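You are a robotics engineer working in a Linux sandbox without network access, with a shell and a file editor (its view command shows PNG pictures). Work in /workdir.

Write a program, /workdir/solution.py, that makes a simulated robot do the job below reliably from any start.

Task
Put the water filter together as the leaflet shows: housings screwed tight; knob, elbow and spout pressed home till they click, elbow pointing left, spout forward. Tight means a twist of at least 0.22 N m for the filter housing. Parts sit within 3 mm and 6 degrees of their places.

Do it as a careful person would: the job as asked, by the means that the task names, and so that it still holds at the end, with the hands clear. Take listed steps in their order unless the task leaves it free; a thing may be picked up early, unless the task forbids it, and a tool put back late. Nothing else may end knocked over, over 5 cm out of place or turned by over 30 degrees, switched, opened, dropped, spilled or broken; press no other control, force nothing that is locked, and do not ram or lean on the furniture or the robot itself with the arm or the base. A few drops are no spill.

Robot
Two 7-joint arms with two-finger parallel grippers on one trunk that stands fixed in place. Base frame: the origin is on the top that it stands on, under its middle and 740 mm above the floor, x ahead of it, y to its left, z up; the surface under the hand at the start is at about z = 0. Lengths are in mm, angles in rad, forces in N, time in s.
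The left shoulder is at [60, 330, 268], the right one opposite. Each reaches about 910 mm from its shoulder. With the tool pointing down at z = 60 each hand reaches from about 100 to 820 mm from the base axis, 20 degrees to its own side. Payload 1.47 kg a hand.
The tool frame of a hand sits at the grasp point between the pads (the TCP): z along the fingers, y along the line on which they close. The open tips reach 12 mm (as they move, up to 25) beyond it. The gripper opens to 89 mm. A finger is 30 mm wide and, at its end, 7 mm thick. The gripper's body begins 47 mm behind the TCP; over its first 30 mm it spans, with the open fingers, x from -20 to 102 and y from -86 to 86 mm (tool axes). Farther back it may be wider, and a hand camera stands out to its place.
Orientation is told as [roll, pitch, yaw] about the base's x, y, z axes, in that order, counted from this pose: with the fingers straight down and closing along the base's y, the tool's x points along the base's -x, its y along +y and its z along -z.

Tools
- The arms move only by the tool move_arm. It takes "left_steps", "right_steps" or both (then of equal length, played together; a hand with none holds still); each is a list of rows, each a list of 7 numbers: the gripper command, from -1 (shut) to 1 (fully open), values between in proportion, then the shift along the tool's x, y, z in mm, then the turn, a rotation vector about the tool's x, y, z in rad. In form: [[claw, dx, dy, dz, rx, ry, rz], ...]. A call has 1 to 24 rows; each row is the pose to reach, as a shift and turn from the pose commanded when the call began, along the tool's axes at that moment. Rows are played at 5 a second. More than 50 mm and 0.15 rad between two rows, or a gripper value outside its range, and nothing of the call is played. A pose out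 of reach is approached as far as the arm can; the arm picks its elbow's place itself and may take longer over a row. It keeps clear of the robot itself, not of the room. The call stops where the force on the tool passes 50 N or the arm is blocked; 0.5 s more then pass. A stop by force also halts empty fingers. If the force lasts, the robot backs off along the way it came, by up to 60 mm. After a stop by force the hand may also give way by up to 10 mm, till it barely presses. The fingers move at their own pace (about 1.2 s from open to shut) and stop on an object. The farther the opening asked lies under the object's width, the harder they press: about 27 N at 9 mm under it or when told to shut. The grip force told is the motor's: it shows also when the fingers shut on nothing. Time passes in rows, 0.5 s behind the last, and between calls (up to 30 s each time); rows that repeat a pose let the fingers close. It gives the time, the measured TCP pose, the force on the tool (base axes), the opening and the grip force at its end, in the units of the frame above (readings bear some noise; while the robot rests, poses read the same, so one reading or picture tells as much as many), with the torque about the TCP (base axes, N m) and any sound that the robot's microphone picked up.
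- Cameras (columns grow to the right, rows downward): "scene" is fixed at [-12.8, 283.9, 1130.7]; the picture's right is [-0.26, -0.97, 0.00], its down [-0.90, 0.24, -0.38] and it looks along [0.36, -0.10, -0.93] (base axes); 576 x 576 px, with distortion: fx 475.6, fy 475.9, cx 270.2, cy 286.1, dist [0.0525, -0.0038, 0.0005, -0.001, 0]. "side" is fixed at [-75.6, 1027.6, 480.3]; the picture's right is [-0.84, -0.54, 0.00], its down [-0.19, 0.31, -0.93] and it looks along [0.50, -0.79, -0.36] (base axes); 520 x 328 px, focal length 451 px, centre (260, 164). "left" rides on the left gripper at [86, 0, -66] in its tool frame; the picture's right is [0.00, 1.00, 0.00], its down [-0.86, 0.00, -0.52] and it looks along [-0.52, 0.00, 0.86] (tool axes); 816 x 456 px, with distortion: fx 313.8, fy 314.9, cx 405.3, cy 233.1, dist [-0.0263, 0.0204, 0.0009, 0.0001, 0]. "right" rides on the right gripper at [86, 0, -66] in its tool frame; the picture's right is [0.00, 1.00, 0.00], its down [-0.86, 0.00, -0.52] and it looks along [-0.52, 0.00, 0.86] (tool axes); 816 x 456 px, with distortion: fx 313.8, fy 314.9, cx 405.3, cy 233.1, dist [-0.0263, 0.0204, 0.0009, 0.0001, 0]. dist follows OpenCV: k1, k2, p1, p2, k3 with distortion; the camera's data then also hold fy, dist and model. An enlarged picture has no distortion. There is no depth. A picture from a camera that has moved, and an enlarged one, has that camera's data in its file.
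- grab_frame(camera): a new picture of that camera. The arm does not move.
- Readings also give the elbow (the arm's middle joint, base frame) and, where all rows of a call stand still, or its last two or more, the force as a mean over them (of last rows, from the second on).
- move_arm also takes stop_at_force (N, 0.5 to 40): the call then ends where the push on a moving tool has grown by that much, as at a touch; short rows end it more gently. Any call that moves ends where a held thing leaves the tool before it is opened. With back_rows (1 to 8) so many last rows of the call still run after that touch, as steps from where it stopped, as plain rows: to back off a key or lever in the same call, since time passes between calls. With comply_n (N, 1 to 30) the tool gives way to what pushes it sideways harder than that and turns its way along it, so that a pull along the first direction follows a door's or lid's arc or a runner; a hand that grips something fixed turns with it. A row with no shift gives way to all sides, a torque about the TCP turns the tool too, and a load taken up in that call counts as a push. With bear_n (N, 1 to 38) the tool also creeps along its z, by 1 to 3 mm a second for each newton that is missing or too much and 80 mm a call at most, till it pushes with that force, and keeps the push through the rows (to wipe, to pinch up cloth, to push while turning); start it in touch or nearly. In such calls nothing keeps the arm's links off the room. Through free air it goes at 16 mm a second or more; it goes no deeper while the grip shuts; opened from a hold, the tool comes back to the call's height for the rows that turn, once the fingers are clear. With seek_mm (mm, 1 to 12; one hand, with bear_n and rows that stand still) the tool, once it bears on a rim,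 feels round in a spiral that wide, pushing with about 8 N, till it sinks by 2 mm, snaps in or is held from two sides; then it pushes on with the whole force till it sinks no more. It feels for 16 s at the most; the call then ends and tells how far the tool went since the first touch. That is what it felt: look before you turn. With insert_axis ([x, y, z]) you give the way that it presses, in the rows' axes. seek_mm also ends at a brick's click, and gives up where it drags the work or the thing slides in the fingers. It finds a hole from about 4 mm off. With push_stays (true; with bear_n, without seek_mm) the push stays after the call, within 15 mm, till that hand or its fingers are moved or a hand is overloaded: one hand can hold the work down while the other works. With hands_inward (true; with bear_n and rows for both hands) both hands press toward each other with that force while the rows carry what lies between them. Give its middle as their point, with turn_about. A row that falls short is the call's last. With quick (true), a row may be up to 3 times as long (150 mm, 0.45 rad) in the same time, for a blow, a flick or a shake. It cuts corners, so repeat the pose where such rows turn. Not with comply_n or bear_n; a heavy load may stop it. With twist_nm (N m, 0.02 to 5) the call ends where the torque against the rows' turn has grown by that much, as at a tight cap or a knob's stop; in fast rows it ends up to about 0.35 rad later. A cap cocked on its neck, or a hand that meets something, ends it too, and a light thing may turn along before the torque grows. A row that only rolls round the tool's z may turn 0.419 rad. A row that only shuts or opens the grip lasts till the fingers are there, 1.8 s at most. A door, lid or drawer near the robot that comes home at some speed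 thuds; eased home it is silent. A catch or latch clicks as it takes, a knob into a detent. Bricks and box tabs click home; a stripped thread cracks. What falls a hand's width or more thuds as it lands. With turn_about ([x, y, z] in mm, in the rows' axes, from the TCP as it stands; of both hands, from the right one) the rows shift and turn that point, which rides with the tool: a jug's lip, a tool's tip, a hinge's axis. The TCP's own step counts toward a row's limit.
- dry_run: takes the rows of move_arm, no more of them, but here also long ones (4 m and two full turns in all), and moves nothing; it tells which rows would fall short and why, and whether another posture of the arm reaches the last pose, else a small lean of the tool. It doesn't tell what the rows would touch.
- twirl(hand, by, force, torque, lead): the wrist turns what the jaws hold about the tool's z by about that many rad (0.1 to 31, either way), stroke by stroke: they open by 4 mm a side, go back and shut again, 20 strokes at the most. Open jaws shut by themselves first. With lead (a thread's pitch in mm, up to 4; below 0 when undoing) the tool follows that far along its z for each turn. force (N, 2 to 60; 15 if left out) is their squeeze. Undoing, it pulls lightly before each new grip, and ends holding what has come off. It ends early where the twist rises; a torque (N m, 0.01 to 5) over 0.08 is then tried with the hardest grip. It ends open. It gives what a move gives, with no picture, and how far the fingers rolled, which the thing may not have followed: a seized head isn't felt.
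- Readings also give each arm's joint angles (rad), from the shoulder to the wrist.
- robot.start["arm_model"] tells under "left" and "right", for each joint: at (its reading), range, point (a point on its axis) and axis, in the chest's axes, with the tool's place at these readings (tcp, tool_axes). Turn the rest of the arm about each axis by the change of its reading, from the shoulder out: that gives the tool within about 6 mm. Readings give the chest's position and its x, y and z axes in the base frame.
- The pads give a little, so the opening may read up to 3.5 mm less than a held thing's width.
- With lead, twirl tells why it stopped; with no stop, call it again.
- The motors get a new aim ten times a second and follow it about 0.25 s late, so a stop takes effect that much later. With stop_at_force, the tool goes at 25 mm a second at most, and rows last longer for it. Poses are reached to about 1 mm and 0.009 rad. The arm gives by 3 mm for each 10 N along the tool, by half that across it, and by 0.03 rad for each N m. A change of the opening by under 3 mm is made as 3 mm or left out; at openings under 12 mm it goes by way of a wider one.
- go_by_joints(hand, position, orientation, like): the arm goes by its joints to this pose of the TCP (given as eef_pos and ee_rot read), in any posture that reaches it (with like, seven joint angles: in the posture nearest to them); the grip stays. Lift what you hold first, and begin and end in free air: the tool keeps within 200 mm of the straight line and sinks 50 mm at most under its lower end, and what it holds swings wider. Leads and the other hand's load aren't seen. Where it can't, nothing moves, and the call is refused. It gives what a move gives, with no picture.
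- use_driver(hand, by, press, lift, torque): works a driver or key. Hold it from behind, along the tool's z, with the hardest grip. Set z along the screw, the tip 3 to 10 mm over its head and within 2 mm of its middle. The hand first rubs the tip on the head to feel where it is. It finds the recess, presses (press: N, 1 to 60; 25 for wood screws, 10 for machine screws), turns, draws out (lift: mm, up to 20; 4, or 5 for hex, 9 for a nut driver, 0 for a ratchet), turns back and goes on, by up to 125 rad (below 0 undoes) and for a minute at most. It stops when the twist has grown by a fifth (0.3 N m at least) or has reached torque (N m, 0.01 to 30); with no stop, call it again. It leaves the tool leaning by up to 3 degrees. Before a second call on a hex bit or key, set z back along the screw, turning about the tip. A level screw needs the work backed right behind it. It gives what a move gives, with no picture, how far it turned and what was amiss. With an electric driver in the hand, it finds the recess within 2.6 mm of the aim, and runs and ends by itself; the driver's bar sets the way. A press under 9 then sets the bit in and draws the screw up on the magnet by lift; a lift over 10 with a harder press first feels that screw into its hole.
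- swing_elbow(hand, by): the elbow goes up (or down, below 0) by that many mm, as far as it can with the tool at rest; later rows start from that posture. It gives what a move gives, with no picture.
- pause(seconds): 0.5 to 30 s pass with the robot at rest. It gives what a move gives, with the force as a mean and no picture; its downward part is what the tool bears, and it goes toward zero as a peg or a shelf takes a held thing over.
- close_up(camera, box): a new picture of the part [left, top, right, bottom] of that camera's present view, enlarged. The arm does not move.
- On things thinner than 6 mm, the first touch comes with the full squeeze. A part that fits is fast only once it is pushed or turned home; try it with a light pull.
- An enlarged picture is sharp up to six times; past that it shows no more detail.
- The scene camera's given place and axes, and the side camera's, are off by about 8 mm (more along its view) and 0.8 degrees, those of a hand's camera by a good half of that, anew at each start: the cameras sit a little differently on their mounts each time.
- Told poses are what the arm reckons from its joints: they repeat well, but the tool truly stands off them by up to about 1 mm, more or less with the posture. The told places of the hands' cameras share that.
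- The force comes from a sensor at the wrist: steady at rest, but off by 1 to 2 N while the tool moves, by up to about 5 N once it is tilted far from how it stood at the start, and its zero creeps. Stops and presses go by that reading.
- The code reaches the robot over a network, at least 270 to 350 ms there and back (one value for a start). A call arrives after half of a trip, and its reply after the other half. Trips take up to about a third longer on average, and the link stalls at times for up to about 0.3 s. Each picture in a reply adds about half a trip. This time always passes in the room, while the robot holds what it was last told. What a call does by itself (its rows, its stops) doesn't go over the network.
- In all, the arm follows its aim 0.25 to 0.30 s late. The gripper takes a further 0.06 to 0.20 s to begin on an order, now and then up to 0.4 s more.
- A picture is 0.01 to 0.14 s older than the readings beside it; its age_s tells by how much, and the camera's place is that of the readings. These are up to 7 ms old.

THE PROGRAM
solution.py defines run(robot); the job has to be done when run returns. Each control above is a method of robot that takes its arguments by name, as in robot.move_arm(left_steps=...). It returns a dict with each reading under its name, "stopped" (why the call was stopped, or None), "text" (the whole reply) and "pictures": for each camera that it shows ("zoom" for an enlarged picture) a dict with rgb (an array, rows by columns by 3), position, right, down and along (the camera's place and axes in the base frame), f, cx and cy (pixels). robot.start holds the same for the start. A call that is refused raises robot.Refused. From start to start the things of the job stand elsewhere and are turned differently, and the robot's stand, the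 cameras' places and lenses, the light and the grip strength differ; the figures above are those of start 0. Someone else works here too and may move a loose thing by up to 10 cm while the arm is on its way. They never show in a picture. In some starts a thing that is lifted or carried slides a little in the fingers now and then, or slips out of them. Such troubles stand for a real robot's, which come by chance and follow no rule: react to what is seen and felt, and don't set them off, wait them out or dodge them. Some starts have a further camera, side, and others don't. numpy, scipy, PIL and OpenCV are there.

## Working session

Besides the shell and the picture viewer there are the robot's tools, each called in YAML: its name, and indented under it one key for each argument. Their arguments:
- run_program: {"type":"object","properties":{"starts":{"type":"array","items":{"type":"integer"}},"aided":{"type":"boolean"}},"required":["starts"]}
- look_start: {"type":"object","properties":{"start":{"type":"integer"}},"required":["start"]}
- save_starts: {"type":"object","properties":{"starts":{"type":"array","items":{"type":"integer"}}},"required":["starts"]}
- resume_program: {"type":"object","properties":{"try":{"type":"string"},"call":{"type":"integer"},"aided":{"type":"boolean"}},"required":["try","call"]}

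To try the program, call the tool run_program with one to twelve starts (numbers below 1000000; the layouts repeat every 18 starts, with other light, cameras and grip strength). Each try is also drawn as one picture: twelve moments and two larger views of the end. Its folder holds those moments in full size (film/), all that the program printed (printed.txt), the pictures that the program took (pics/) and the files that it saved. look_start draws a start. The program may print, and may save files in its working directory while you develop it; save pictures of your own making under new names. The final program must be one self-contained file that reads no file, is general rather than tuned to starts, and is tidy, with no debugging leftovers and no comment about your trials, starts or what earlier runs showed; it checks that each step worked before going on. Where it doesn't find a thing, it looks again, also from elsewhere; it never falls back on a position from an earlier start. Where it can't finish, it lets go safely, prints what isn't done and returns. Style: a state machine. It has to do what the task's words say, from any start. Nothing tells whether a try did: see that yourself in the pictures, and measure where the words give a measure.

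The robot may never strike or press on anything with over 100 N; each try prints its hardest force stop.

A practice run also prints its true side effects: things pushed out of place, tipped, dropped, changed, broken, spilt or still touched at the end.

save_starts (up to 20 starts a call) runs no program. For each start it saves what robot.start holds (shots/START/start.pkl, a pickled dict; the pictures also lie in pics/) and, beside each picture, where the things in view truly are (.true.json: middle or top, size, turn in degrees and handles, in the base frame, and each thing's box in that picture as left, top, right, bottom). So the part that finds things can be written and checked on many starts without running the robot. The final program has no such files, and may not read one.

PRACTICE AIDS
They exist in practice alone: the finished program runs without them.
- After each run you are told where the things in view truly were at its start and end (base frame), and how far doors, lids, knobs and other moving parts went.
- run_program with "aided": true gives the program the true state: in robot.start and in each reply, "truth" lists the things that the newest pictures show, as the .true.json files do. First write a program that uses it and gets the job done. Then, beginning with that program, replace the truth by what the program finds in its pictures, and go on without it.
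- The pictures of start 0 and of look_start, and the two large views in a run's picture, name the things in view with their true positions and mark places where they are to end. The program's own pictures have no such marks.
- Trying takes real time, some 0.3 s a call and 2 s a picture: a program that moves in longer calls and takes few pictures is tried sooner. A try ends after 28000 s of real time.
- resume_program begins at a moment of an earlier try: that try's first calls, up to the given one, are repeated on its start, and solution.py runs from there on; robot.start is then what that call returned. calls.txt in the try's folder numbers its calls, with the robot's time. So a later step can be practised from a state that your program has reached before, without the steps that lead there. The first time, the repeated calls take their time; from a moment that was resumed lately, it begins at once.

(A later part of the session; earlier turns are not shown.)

View /workdir/pics/m0.png

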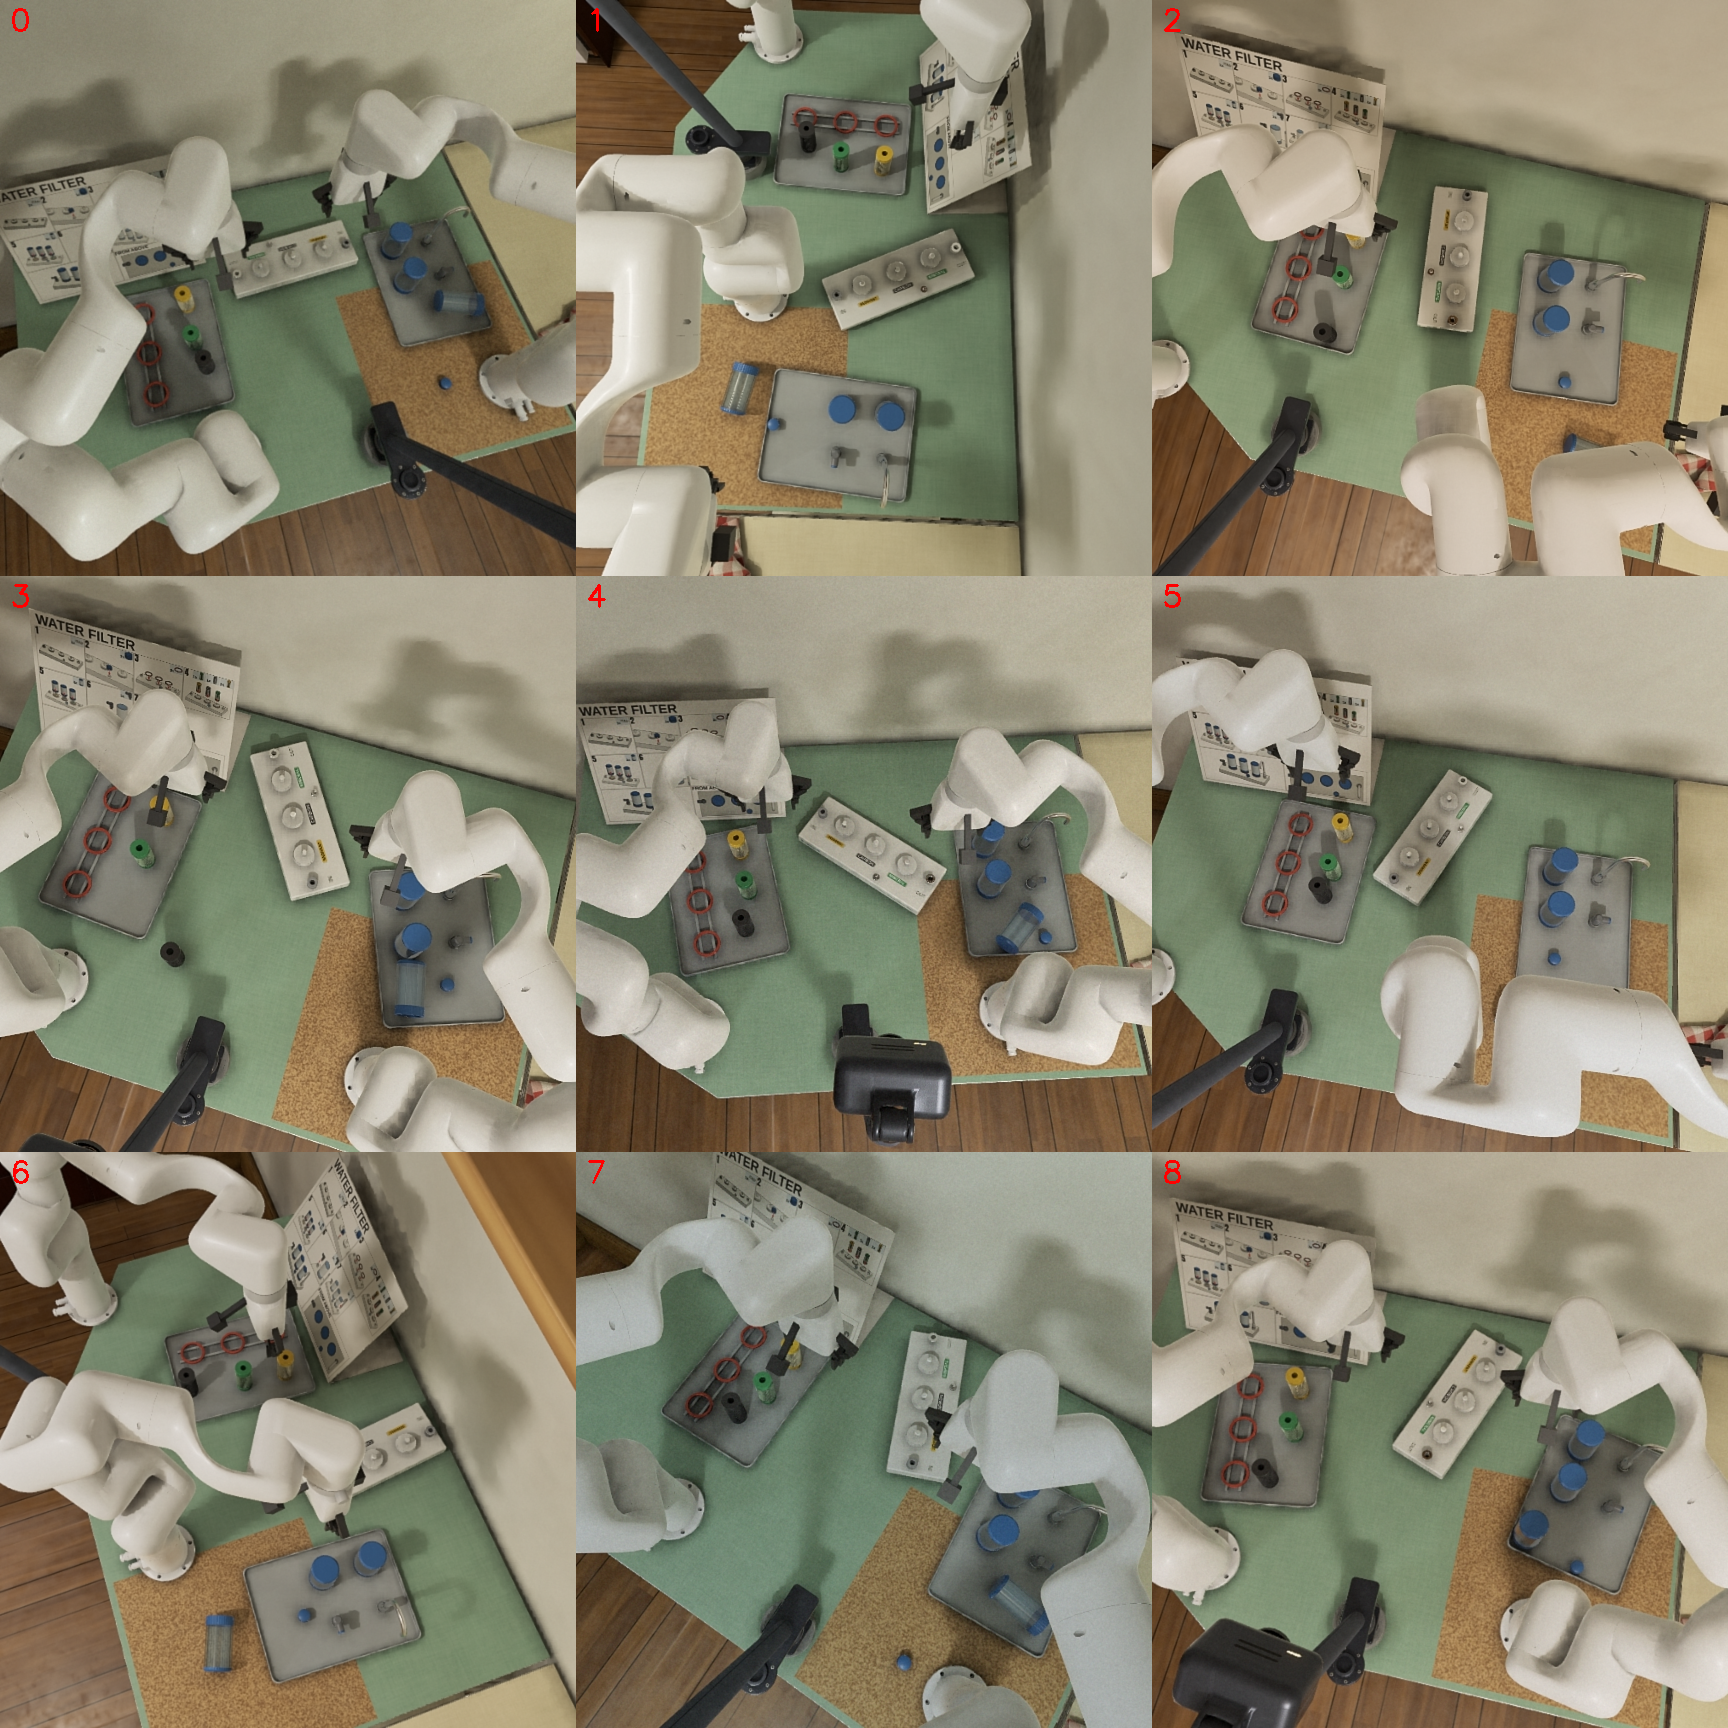

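View /workdir/pics/m1.png

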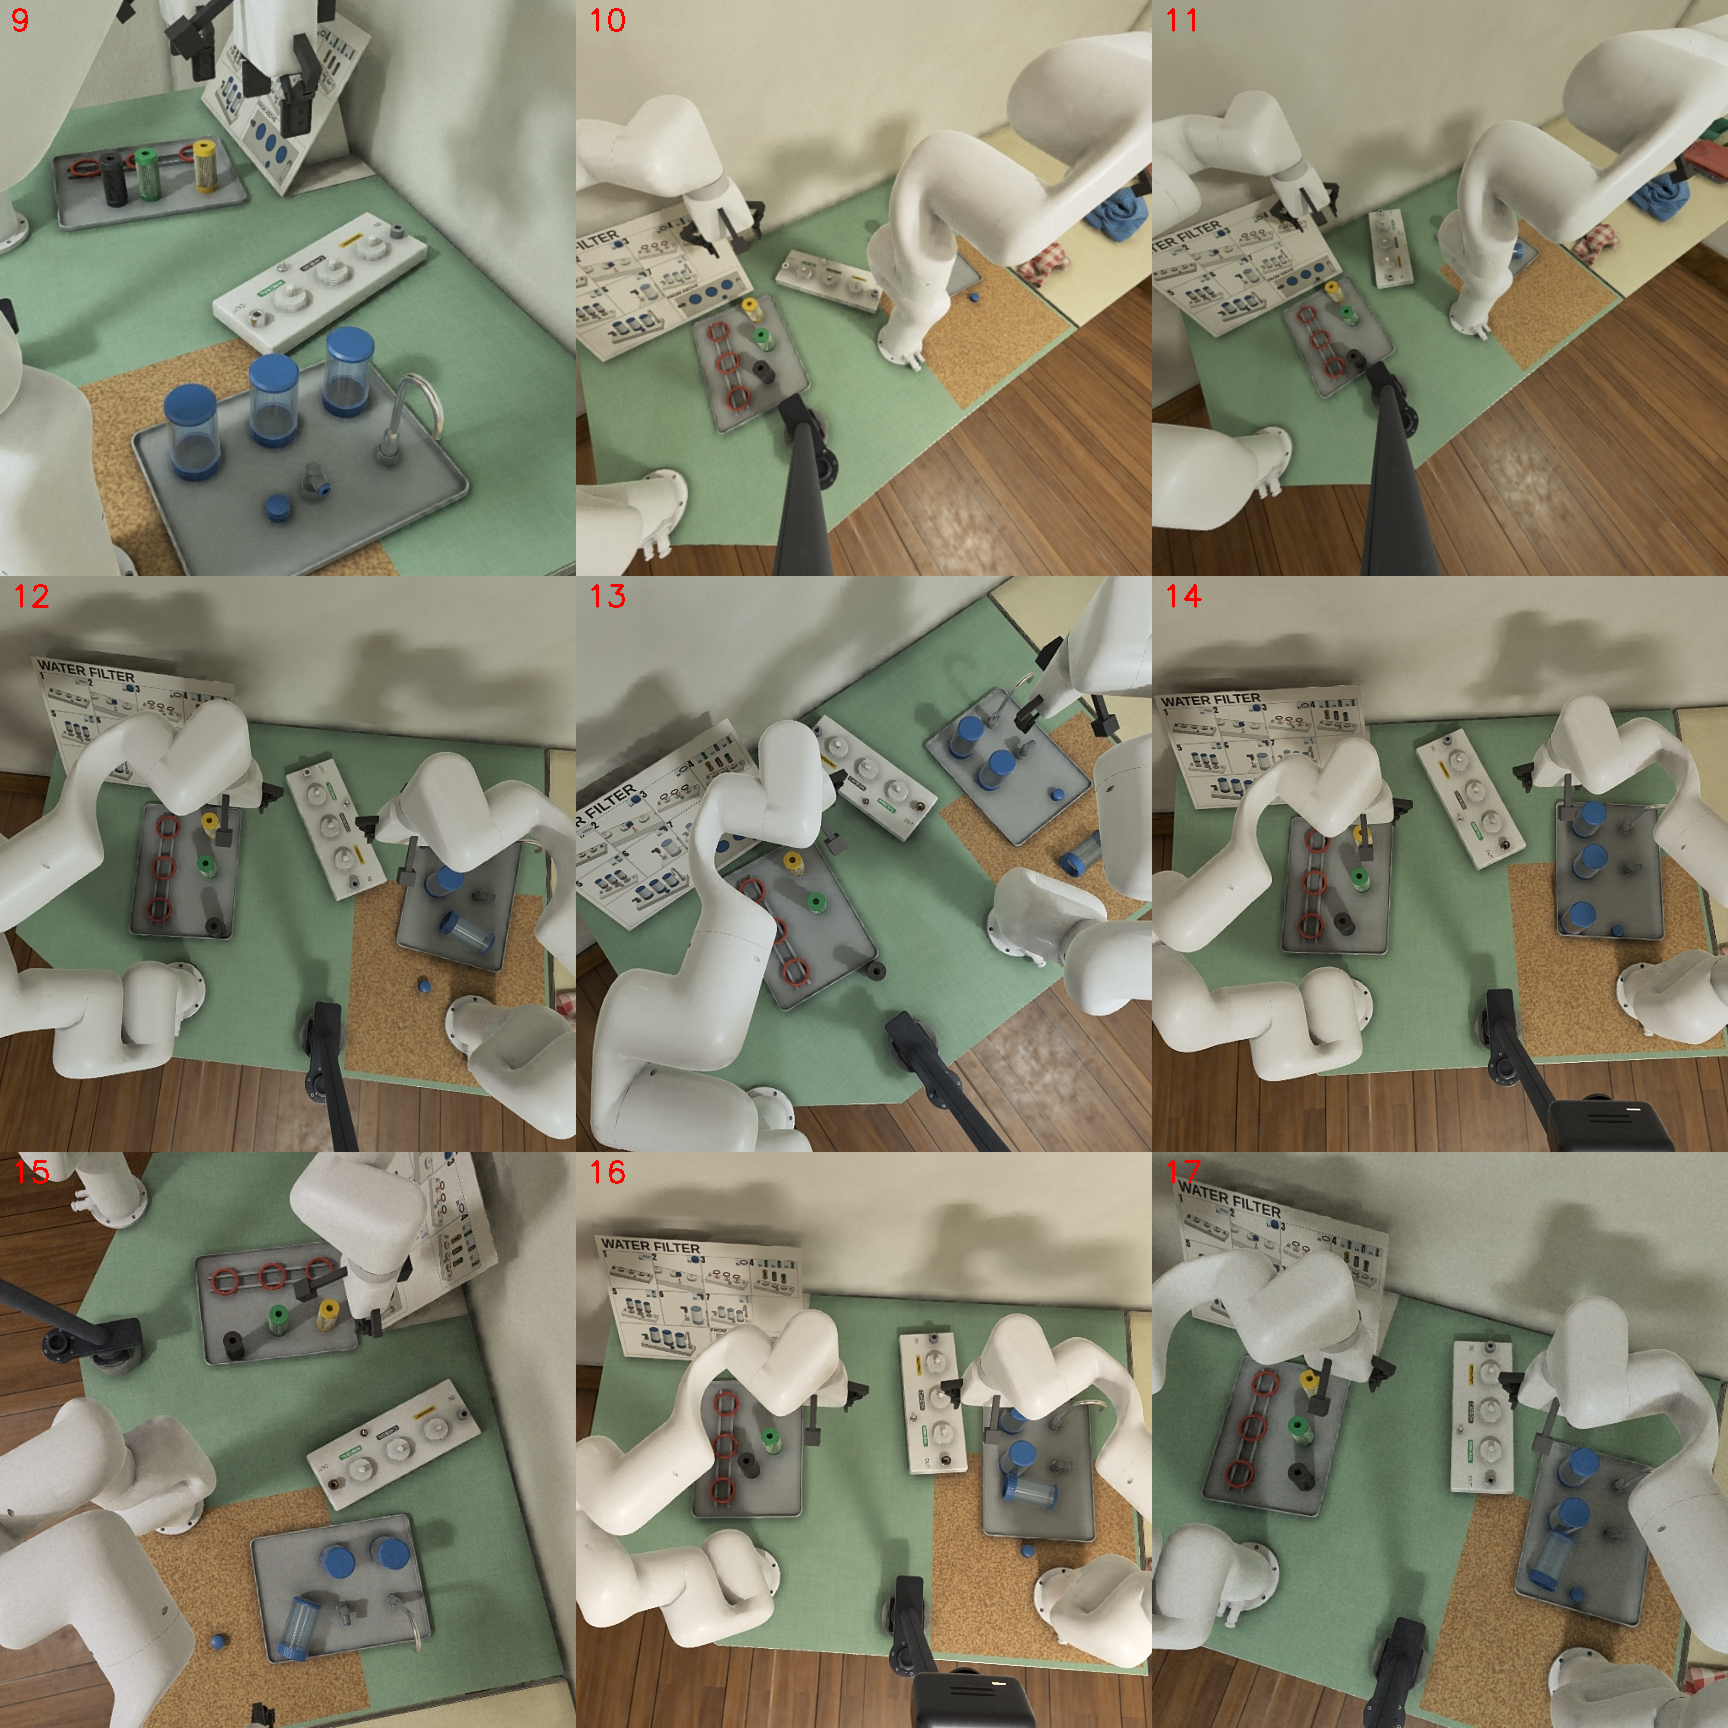

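```bash
cd /workdir; cat > solution.py <<'E'
import numpy as np, cv2
from scipy.spatial.transform import Rotation as Rot
R0=np.diag([-1.,1,-1])
def pose(r,h):
    return np.array(r[h+'_eef_pos'],float), Rot.from_euler('xyz',r[h+'_ee_rot']).as_matrix()@R0
def go(robot,r,h,p,R,g=1):
    p0,Rc=pose(r,h)
    d=Rc.T@(np.array(p)-p0); w=Rot.from_matrix(Rc.T@R).as_rotvec()
    n=int(max(np.linalg.norm(d)/40,np.linalg.norm(w)/.13))+1
    rows=[[g,*(d*k/n),*(w*k/n)] for k in range(1,n+1)]
    rows=[[float(x) for x in q] for q in rows]
    r=robot.move_arm(**{h+'_steps':rows})
    print(r['text'],list(r['pictures']))
    return r
def run(robot):
    r=robot.start
    print([m for m in dir(robot) if not m.startswith('_')])
    R=Rot.from_euler('y',-0.5).as_matrix()@R0
    r=go(robot,r,'left',[420,480,300],R)
    z=robot.close_up(camera='left',box=[200,100,616,456])
    print(z['text'],{k:v for k,v in z['pictures']['zoom'].items() if k!='rgb'},z['pictures']['zoom']['rgb'].shape)
    R=Rot.from_euler('y',-0.4).as_matrix()@R0
    r=go(robot,r,'right',[400,-100,300],R0)
    r=robot.grab_frame(camera='left')
    print(r.keys())
    r=robot.pause(seconds=0.5)
    R=Rot.from_euler('y',-0.3).as_matrix()@R0
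    r=go(robot,r,'left',[450,500,330],R)
    z=robot.close_up(camera='left',box=[200,0,616,300])
E
```

```text
(no output)
```

run_program:
  starts: [0]
  aided: true

```text
start 0: the program ran to its end; ended at 7 s after 7 calls; force stops 0; side effects: none; picture: runs/002_start0/film.png
truly, at the start (base frame, mm): water filter base middle [492.0, 80.0, 31.0], turned 93.0 degrees; rubber seal middle [234.0, 473.0, 15.0], turned 0.0 degrees; sediment cartridge middle [434.0, 364.0, 47.0], turned 0.0 degrees; rubber seal middle [334.0, 473.0, 15.0], turned 0.0 degrees; carbon cartridge middle [269.0, 348.0, 47.0], turned -118.0 degrees; rubber seal middle [434.0, 474.0, 15.0], turned 0.0 degrees; mineral cartridge middle [334.0, 364.0, 47.0], turned 0.0 degrees; filter housing middle [265.0, -288.0, 32.0], turned -20.0 degrees; filter housing middle [354.0, -187.0, 57.0], turned -1.0 degrees; filter housing middle [454.0, -189.0, 57.0], turned -1.0 degrees; filter spout middle [451.0, -315.0, 88.0], turned -2.0 degrees; inlet elbow middle [351.0, -290.0, 28.0], turned 89.0 degrees; flow knob middle [89.0, -187.0, 9.0], turned 145.0 degrees; housing tray middle [353.0, -242.0, 10.0], turned -91.0 degrees; cartridge tray middle [334.0, 419.0, 6.0], turned -90.0 degrees; water filter leaflet middle [630.0, 507.0, 133.0], turned -88.0 degrees
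truly, at the end (base frame, mm): water filter base middle [492.0, 80.0, 31.0], turned 93.0 degrees; rubber seal middle [234.0, 473.0, 15.0], turned 0.0 degrees; sediment cartridge middle [434.0, 364.0, 47.0], turned 0.0 degrees; rubber seal middle [334.0, 473.0, 15.0], turned 0.0 degrees; carbon cartridge middle [269.0, 348.0, 47.0], turned -118.0 degrees; rubber seal middle [434.0, 474.0, 15.0], turned 0.0 degrees; mineral cartridge middle [334.0, 364.0, 47.0], turned 0.0 degrees; filter housing middle [265.0, -288.0, 32.0], turned -20.0 degrees; filter housing middle [354.0, -187.0, 57.0], turned -1.0 degrees; filter housing middle [454.0, -189.0, 57.0], turned -1.0 degrees; filter spout middle [451.0, -315.0, 88.0], turned -2.0 degrees; inlet elbow middle [351.0, -290.0, 28.0], turned 89.0 degrees; flow knob middle [89.0, -187.0, 9.0], turned 145.0 degrees; water filter leaflet middle [630.0, 507.0, 133.0], turned -88.0 degrees; housing tray middle [353.0, -242.0, 10.0], turned -91.0 degrees; cartridge tray middle [334.0, 419.0, 6.0], turned -90.0 degrees
.01]
left_opening: 88.7
left_gripper_force: 0.1
left_joint angles: [0.881, -1.346, -0.89, 2.48, -1.065, 1.307, -2.768]
left_elbow: [-85.1, 571.0, 364.9]
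right_eef_pos: [462.4, -25.6, 281.7]
right_ee_rot: [0.0, 0.0, -0.002]
right_wrist_force: [0.2, -0.1, 0.3]
right_torque: [0.02, 0.03, 0.0]
right_opening: 88.7
right_gripper_force: 0.2
right_joint angles: [0.426, 0.091, 0.23, 1.78, -0.021, 1.272, -2.477]
right_elbow: [126.0, -287.0, 555.1]
left joints allow a turn about the tool's z of: [0.349, -6.283]
chest position: [-0.1, 0.1, 268.1]
chest axes: [[1.0, 0.0001, 0.0], [-0.0001, 1.0, 0.0], [0.0, 0.0, 1.0]] []
1.27 times; it has an f, cx and cy of its own {'position': array([312.5, 481.1, 317.6]), 'right': array([0.0026, 1.    , 0.0028]), 'down': array([ 0.5025, -0.0036,  0.8646]), 'along': array([ 8.646e-01, -8.000e-04, -5.025e-01]), 'f': 397.2, 'cx': 404.5, 'cy': 169.6, 'age_s': 0.036} (453, 816, 3)
t: 3.9
left_eef_pos: [419.7, 479.7, 299.9]
left_ee_rot: [0.002, -0.501, -0.003]
left_wrist_force: [0.2, -0.3, -0.1]
left_torque: [0.08, 0.03, 0.04]
left_opening: 88.7
left_gripper_force: 0.0
left_joint angles: [0.88, -1.346, -0.89, 2.482, -1.065, 1.306, -2.766]
left_elbow: [-85.9, 570.1, 366.0]
right_eef_pos: [399.8, -100.2, 300.0]
right_ee_rot: [0.002, 0.0, -0.002]
right_wrist_force: [0.4, -0.1, 0.4]
right_torque: [0.01, 0.06, -0.01]
right_opening: 88.7
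right_gripper_force: 0.2
right_joint angles: [0.387, -0.237, 0.183, 2.079, 0.045, 1.295, -2.585]
right_elbow: [39.2, -328.0, 565.0]
right joints allow a turn about the tool's z of: [6.283, -0.524]
chest position: [-0.1, 0.1, 268.1]
chest axes: [[1.0, -0.0001, 0.0], [0.0001, 1.0, 0.0], [0.0, 0.0, 1.0]] []
dict_keys(['stopped', 'text', 'taken', 'truth', 'pictures'])
t: 6.8
left_eef_pos: [450.4, 500.4, 329.2]
left_ee_rot: [-0.005, -0.299, -0.002]
left_wrist_force: [0.5, -0.1, -0.1]
left_torque: [0.01, 0.05, 0.0]
left_opening: 88.7
left_gripper_force: 0.1
left_joint angles: [1.086, -1.117, -0.948, 2.145, -0.929, 1.487, -2.833]
left_elbow: [-18.9, 571.2, 423.9]
right_eef_pos: [399.6, -100.3, 299.7]
right_ee_rot: [0.0, 0.0, -0.002]
right_wrist_force: [0.2, 0.0, 0.2]
right_torque: [-0.01, 0.04, 0.0]
right_opening: 88.7
right_gripper_force: 0.0
right_joint angles: [0.387, -0.237, 0.183, 2.079, 0.045, 1.297, -2.585]
right_elbow: [39.2, -328.0, 565.0]
left joints allow a turn about the tool's z of: [0.349, -6.283]
chest position: [-0.1, 0.1, 268.1]
chest axes: [[1.0, -0.0001, 0.0], [0.0001, 1.0, 0.0], [0.0, 0.0, 1.0]] []
```

```bash
cd /workdir; ls -R runs/002_start0; cat runs/002_start0/calls.txt; head -3 runs/002_start0/printed.txt
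```

```text
runs/002_start0:
calls.txt
film
film.png
pics
printed.txt
solution.py

runs/002_start0/film:
00_0s.png
01_0s.png
02_0s.png
03_6s.png
04_6s.png
05_6s.png
06_6s.png
07_6s.png
08_6s.png
09_7s.png
10_7s.png
11_7s.png

runs/002_start0/pics:
000_left.json
000_left.png
000_right.json
000_right.png
000_scene.json
000_scene.png
000_side.json
000_side.png
002_zoom.json
002_zoom.png
004_left.json
004_left.png
008_zoom.json
008_zoom.png
1 1.9 s move_arm
2 2.2 s close_up
3 3.9 s move_arm
4 4.2 s grab_frame
5 5.6 s pause
6 6.8 s move_arm
7 7.1 s close_up
['Refused', 'start']
t: 1.9
left_eef_pos: [419.8, 479.5, 299.7]
```

View /workdir/runs/002_start0/pics/004_left.png

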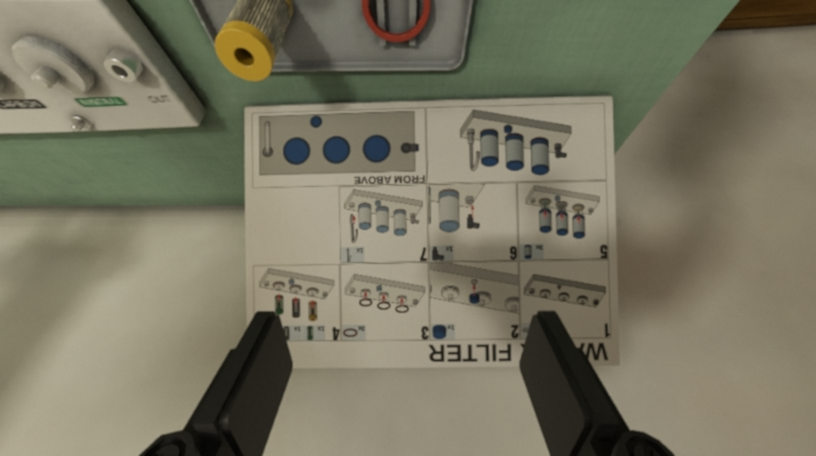

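View /workdir/runs/002_start0/film.png

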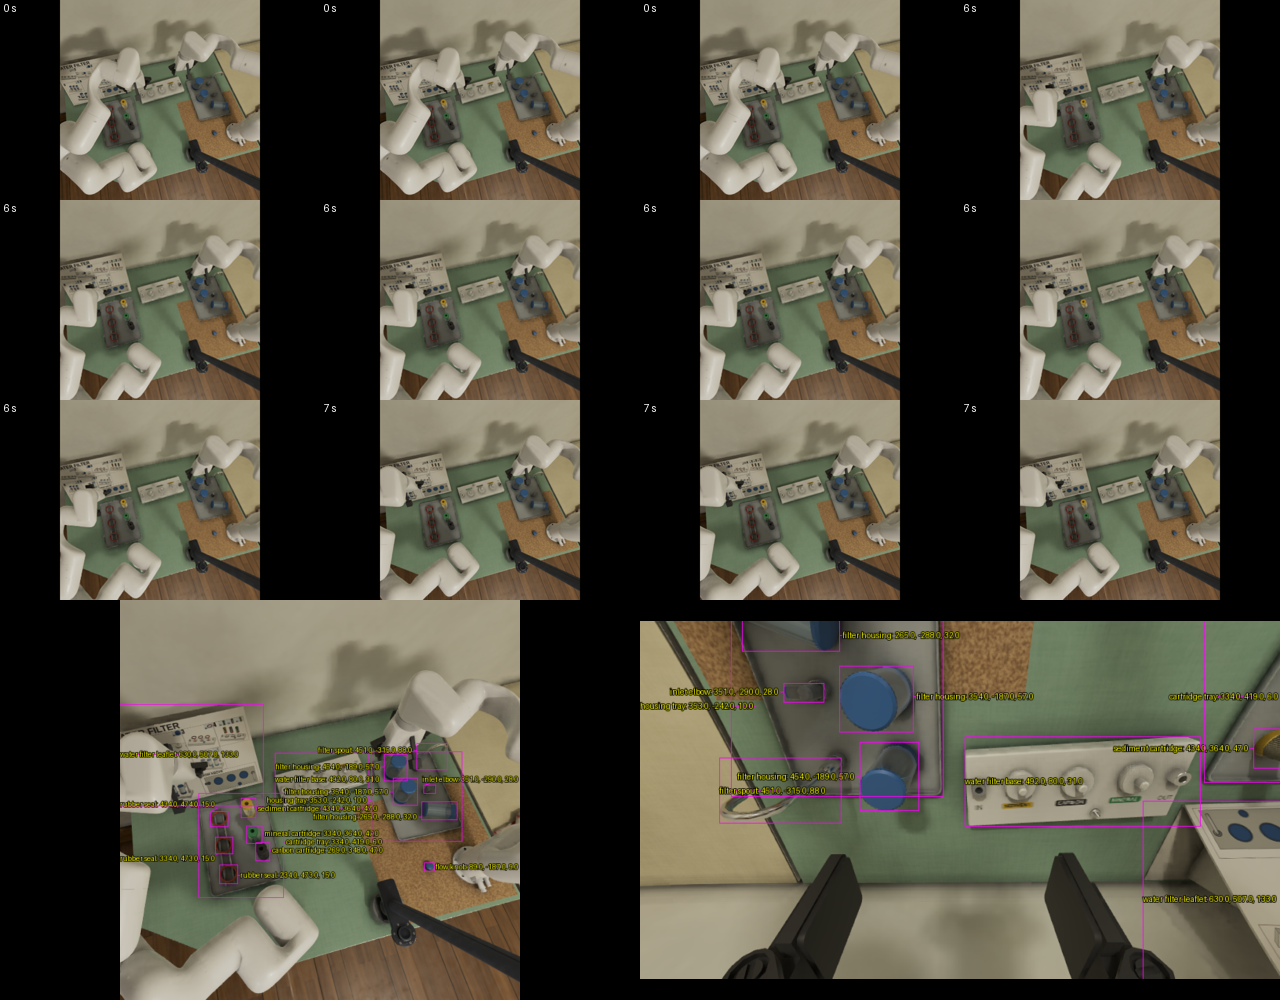

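```bash
cd /workdir; cat > solution.py <<'E'
import numpy as np, cv2
from scipy.spatial.transform import Rotation as Rot
R0=np.diag([-1.,1,-1])
def pose(r,h):
    return np.array(r[h+'_eef_pos'],float), Rot.from_euler('xyz',r[h+'_ee_rot']).as_matrix()@R0
def go(robot,r,h,p,R,g=1):
    p0,Rc=pose(r,h)
    d=Rc.T@(np.array(p)-p0); w=Rot.from_matrix(Rc.T@R).as_rotvec()
    n=int(max(np.linalg.norm(d)/40,np.linalg.norm(w)/.13))+1
    rows=[[g,*(d*k/n),*(w*k/n)] for k in range(1,n+1)]
    rows=[[float(x) for x in q] for q in rows]
    r=robot.move_arm(**{h+'_steps':rows})
    return r
def run(robot):
    r=robot.start
    R=Rot.from_euler('y',-0.5).as_matrix()@R0
    r=go(robot,r,'left',[420,480,300],R)
    for i,b in enumerate([[240,90,430,195],[425,90,615,195],[240,175,430,280],[425,175,615,280]]):
        z=robot.close_up(camera='left',box=b)
        cv2.imwrite(f'z{i}.png',z['pictures']['zoom']['rgb'][::-1,::-1,::-1])
    R=Rot.from_euler('y',-0.8).as_matrix()@R0
    r=go(robot,r,'left',[450,500,310],R)
    z=robot.grab_frame(camera='left')
    for i,b in enumerate([[200,130,410,250],[400,130,610,250]]):
        z=robot.close_up(camera='left',box=b)
        cv2.imwrite(f'z{i+4}.png',z['pictures']['zoom']['rgb'][::-1,::-1,::-1])
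E
```

```text
(no output)
```

run_program:
  starts: [0]

```text
start 0: the program ran to its end; ended at 7 s after 9 calls; force stops 0; side effects: none; picture: runs/003_start0/film.png
truly, at the start (base frame, mm): water filter base middle [492.0, 80.0, 31.0], turned 93.0 degrees; rubber seal middle [234.0, 473.0, 15.0], turned 0.0 degrees; sediment cartridge middle [434.0, 364.0, 47.0], turned 0.0 degrees; rubber seal middle [334.0, 473.0, 15.0], turned 0.0 degrees; carbon cartridge middle [269.0, 348.0, 47.0], turned -118.0 degrees; rubber seal middle [434.0, 474.0, 15.0], turned 0.0 degrees; mineral cartridge middle [334.0, 364.0, 47.0], turned 0.0 degrees; filter housing middle [265.0, -288.0, 32.0], turned -20.0 degrees; filter housing middle [354.0, -187.0, 57.0], turned -1.0 degrees; filter housing middle [454.0, -189.0, 57.0], turned -1.0 degrees; filter spout middle [451.0, -315.0, 88.0], turned -2.0 degrees; inlet elbow middle [351.0, -290.0, 28.0], turned 89.0 degrees; flow knob middle [89.0, -187.0, 9.0], turned 145.0 degrees; housing tray middle [353.0, -242.0, 10.0], turned -91.0 degrees; cartridge tray middle [334.0, 419.0, 6.0], turned -90.0 degrees; water filter leaflet middle [630.0, 507.0, 133.0], turned -88.0 degrees
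truly, at the end (base frame, mm): water filter base middle [492.0, 80.0, 31.0], turned 93.0 degrees; rubber seal middle [234.0, 473.0, 15.0], turned 0.0 degrees; sediment cartridge middle [434.0, 364.0, 47.0], turned 0.0 degrees; rubber seal middle [334.0, 473.0, 15.0], turned 0.0 degrees; carbon cartridge middle [269.0, 348.0, 47.0], turned -118.0 degrees; rubber seal middle [434.0, 474.0, 15.0], turned 0.0 degrees; mineral cartridge middle [334.0, 364.0, 47.0], turned 0.0 degrees; filter housing middle [265.0, -288.0, 32.0], turned -20.0 degrees; filter housing middle [354.0, -187.0, 57.0], turned -1.0 degrees; filter housing middle [454.0, -189.0, 57.0], turned -1.0 degrees; filter spout middle [451.0, -315.0, 88.0], turned -2.0 degrees; inlet elbow middle [351.0, -290.0, 28.0], turned 89.0 degrees; flow knob middle [89.0, -187.0, 9.0], turned 145.0 degrees; water filter leaflet middle [630.0, 507.0, 133.0], turned -88.0 degrees; cartridge tray middle [334.0, 419.0, 6.0], turned -90.0 degrees; housing tray middle [353.0, -242.0, 10.0], turned -91.0 degrees
```

```bash
cd /workdir/runs/003_start0; ls . pics; python3 -c "
import cv2,numpy as np
z=[cv2.resize(cv2.imread(f'z{i}.png'),(816,450)) for i in range(6)]
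cv2.imwrite('/workdir/pics/leaf.png',np.vstack([np.hstack([z[5],z[4]]),np.hstack([z[3],z[2]]),np.hstack([z[1],z[0]])]))"
```

```text
.:
calls.txt
film
film.png
pics
printed.txt
solution.py
z0.png
z1.png
z2.png
z3.png
z4.png
z5.png

pics:
000_left.json
000_left.png
000_right.json
000_right.png
000_scene.json
000_scene.png
000_side.json
000_side.png
002_zoom.json
002_zoom.png
003_zoom.json
003_zoom.png
004_zoom.json
004_zoom.png
005_zoom.json
005_zoom.png
008_left.json
008_left.png
009_zoom.json
009_zoom.png
010_zoom.json
010_zoom.png
```

View /workdir/pics/leaf.png

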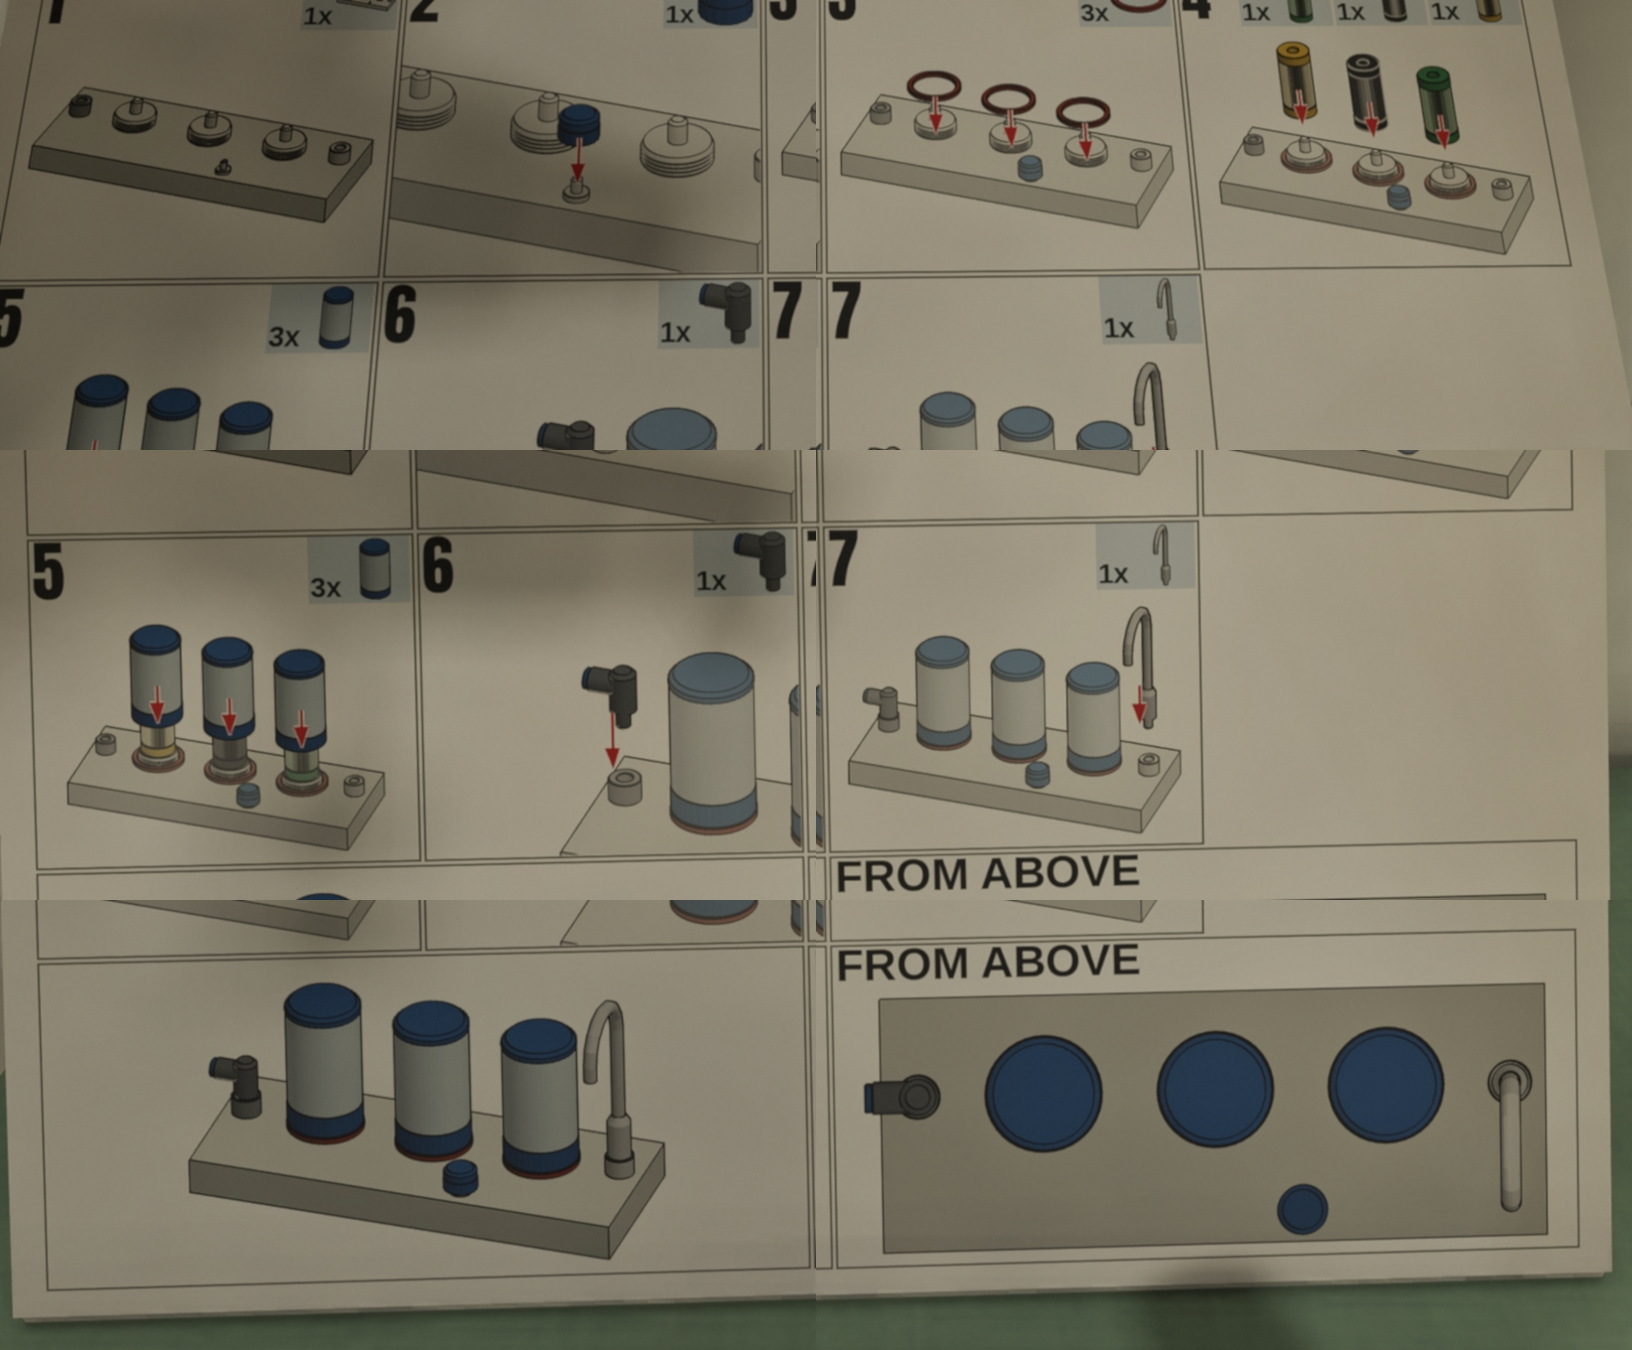

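```bash
mkdir -p /workdir/dev; cd /workdir/dev; cat > lib0.py <<'E'
import numpy as np, cv2, pickle
from scipy.spatial.transform import Rotation as Rot
R0=np.diag([-1.,1,-1])
def rz(a): return Rot.from_euler('z',a,degrees=True).as_matrix()
def ry(a): return Rot.from_euler('y',a,degrees=True).as_matrix()
def rx(a): return Rot.from_euler('x',a,degrees=True).as_matrix()
def ori(yaw=0,pitch=0,roll=0): return rz(yaw)@ry(pitch)@rx(roll)@R0
class B:
    def __init__(s,robot):
        s.robot=robot; s.r=dict(robot.start); s.g={'left':1,'right':1}; s.n=0; s.log=[]
    def upd(s,r):
        s.r.update(r); return r
    def pose(s,h):
        return np.array(s.r[h+'_eef_pos'],float), Rot.from_euler('xyz',s.r[h+'_ee_rot']).as_matrix()@R0
    def show(s,h,tag=''):
        r=s.r
        extra=[l for l in r['text'].split('\n') if not l.startswith(('left_','right_','chest','t:')) and 'joints allow' not in l]
        print(tag,r['t'],r[h+'_eef_pos'],r[h+'_ee_rot'],'F',r[h+'_wrist_force'],'T',r[h+'_torque'],'o',r[h+'_opening'],r[h+'_gripper_force'],r['stopped'] or '',extra or '')
    def go(s,h,p,R=None,g=None,step=40,hold=0,**kw):
        p0,Rc=s.pose(h)
        if R is None: R=Rc
        if g is not None: s.g[h]=g
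        d=Rc.T@(np.array(p,float)-p0); w=Rot.from_matrix(Rc.T@R).as_rotvec()
        n=int(max(np.linalg.norm(d)/step,np.linalg.norm(w)/.13))+1
        if n+hold>24:
            f=20/n
            r=s.go(h,p0+Rc@d*f,Rc@Rot.from_rotvec(w*f).as_matrix(),step=step*1.001,**kw)
            if r['stopped']: return r
            return s.go(h,p,R,step=step,hold=hold,**kw)
        rows=[[s.g[h],*(d*k/n),*(w*k/n)] for k in range(1,n+1)]
        rows+=rows[-1:]*hold
        rows=[[float(x) for x in q] for q in rows]
        return s.upd(s.robot.move_arm(**{h+'_steps':rows},**kw))
    def grip(s,h,mm):
        s.g[h]=float(np.clip(mm/44.5-1,-1,1))
        return s.upd(s.robot.move_arm(**{h+'_steps':[[s.g[h],0,0,0,0,0,0]]}))
    def goj(s,h,p,R,like=None):
        e=Rot.from_matrix(R@R0.T).as_euler('xyz')
        kw={} if like is None else {'like':[float(x) for x in like]}
        return s.upd(s.robot.go_by_joints(hand=h,position=[float(x) for x in p],orientation=[float(x) for x in e],**kw))
    def snap(s,h,name,P=None,half=40):
        if P is None:
            r=s.robot.grab_frame(camera=h); pic=r['pictures'][h]
        else:
            p,R=s.pose(h); c=p+R@np.array([86,0,-66.]); A=R@np.array([[0,1,0],[-.8562,0,-.5167],[-.5167,0,.8562]]).T
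            q=A.T@(np.array(P,float)-c); u=405.3+313.8*q[0]/q[2]; v=233.1+314.9*q[1]/q[2]; hh=313.8*half/q[2]; ww=hh*816/456
            box=[max(0,int(u-ww)),max(0,int(v-hh)),min(816,int(u+ww)),min(456,int(v+hh))]
            r=s.robot.close_up(camera=h,box=box); pic=r['pictures']['zoom']
        pickle.dump(dict(pic=pic,pose=s.pose(h) if h in s.g else None,truth=r.get('truth'),opening=s.r.get(h+'_opening')),open(name+'.pkl','wb'))
        cv2.imwrite(name+'.png',pic['rgb'][:,:,::-1])
        return pic
    def aim(s,h,P,dist,R,off=0):
        c=np.array(P,float)-dist*(R@Rot.from_euler('y',-off,degrees=True).as_matrix()@np.array([-.5167,0,.8562]))
        return s.go(h,c-R@np.array([86,0,-66.]),R)
E
cat > e1.py <<'E'
def run(robot):
    b=B(robot)
    T={t['name']:t for t in robot.start['truth']}
    print(robot.start['truth'][0])
    b.go('left',[330,400,300],ori())
    for nm,P,half in [('seal',[349,438,15],45),('cart',[334,330,47],70)]:
        b.aim('left',P,260,ori(0,0),-15); b.show('left',nm); b.snap('left',nm+'0',P,half)
    b.aim('left',[334,330,47],330,ori(0,-30),-10); b.show('left'); b.snap('left','cart1',[334,330,47],70); b.snap('left','seal1',[349,438,15],45)
    b.go('left',[330,400,300],ori())
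    P=[501,-9,40]
    b.aim('right',P,260,ori(0,0),-15); b.show('right'); b.snap('right','base0');
    c,s=np.cos(np.radians(-161)),np.sin(np.radians(-161))
    for nm,l in [('in',[-145,15]),('out',[145,15]),('mid',[0,15]),('stem',[40,-42])]:
        Q=[501+c*l[0]-s*l[1],-9+s*l[0]+c*l[1],45]
        b.snap('right','base_'+nm,Q,35)
    b.go('right',[400,-150,330],ori())
    for nm,P,half in [('knob',[280,-325,13],30),('elbow',[326,-325,28],35),('spout',[427,-330,88],100),('hous',[221,-226,57],70)]:
        b.aim('right',P,360,ori(0,0),-10); b.show('right',nm); b.snap('right',nm+'0',P,half)
E
cat lib0.py e1.py > ../solution.py
```

```text
(no output)
```

run_program:
  starts: [9]
  aided: true

```text
start 9: the program crashed; ended at 15 s after 13 calls; force stops 0; side effects: none; picture: runs/004_start9/film.png
truly, at the start (base frame, mm): water filter base middle [501.0, -9.0, 31.0], turned -161.0 degrees; rubber seal middle [250.0, 452.0, 15.0], turned -8.0 degrees; sediment cartridge middle [433.0, 316.0, 47.0], turned -8.0 degrees; rubber seal middle [349.0, 438.0, 15.0], turned -8.0 degrees; carbon cartridge middle [275.0, 337.0, 47.0], turned -13.0 degrees; rubber seal middle [448.0, 425.0, 15.0], turned -8.0 degrees; mineral cartridge middle [334.0, 330.0, 47.0], turned -8.0 degrees; filter housing middle [221.0, -226.0, 57.0], turned 3.0 degrees; filter housing middle [321.0, -222.0, 57.0], turned 3.0 degrees; filter housing middle [421.0, -217.0, 57.0], turned 3.0 degrees; filter spout middle [427.0, -343.0, 88.0], turned 3.0 degrees; inlet elbow middle [326.0, -325.0, 28.0], turned 93.0 degrees; flow knob middle [280.0, -325.0, 13.0], turned -7.0 degrees; cartridge tray middle [341.0, 384.0, 6.0], turned -98.0 degrees; water filter leaflet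 middle [640.0, 445.0, 133.0], turned -90.0 degrees; housing tray middle [324.0, -277.0, 10.0], turned -87.0 degrees
truly, at the end (base frame, mm): water filter base middle [501.0, -9.0, 31.0], turned -161.0 degrees; rubber seal middle [250.0, 452.0, 15.0], turned -8.0 degrees; sediment cartridge middle [433.0, 316.0, 47.0], turned -8.0 degrees; rubber seal middle [349.0, 438.0, 15.0], turned -8.0 degrees; carbon cartridge middle [275.0, 337.0, 47.0], turned -13.0 degrees; rubber seal middle [448.0, 425.0, 15.0], turned -8.0 degrees; mineral cartridge middle [334.0, 330.0, 47.0], turned -8.0 degrees; filter housing middle [221.0, -226.0, 57.0], turned 3.0 degrees; filter housing middle [321.0, -222.0, 57.0], turned 3.0 degrees; filter housing middle [421.0, -217.0, 57.0], turned 3.0 degrees; filter spout middle [427.0, -343.0, 88.0], turned 3.0 degrees; inlet elbow middle [326.0, -325.0, 28.0], turned 93.0 degrees; flow knob middle [280.0, -325.0, 13.0], turned -7.0 degrees; cartridge tray middle [341.0, 384.0, 6.0], turned -98.0 degrees; water filter leaflet middle [640.0, 445.0, 133.0], turned -90.0 degrees; housing tray middle [324.0, -277.0, 10.0], turned -87.0 degrees
{'name': 'water filter base', 'centre': [501.0, -9.0, 31.0], 'size': [330.0, 126.0, 62.0], 'yaw': -161.0, 'tilt': 0, 'foot_top_z': [0.0, 62.0]}
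seal 3.2 [362.5, 438.1, 198.6] [-0.001, 0.007, -0.002] F [0.4, 0.1, 0.0] T [-0.02, 0.07, 0.0] o 88.8 0.0  
cart 6.0 [348.4, 329.9, 230.3] [0.005, 0.002, 0.003] F [0.0, 0.1, 0.5] T [-0.02, 0.0, 0.0] o 88.8 0.1  
 8.8 [262.6, 329.8, 235.2] [0.004, -0.279, 0.004] F [-0.6, 0.0, 0.5] T [0.0, -0.06, 0.0] o 88.8 0.0  ["left hand out of reach, approached as far as the arm can: row 3 (row 3: the arm would meet the robot's body; short by 12.0 mm and 0.035 rad)"]
 13.4 [515.7, -9.1, 224.7] [0.0, 0.002, 0.0] F [-0.1, 0.2, 0.4] T [-0.03, -0.02, 0.0] o 88.8 0.1  
Traceback (most recent call last):
  File "solution.py", line 69, in run
    b.snap('right','base_'+nm,Q,35)
    ~~~~~~^^^^^^^^^^^^^^^^^^^^^^^^^
  File "solution.py", line 48, in snap
    r=s.robot.close_up(camera=h,box=box); pic=r['pictures']['zoom']
Refused: -19 is not a number from 0 to 456
```

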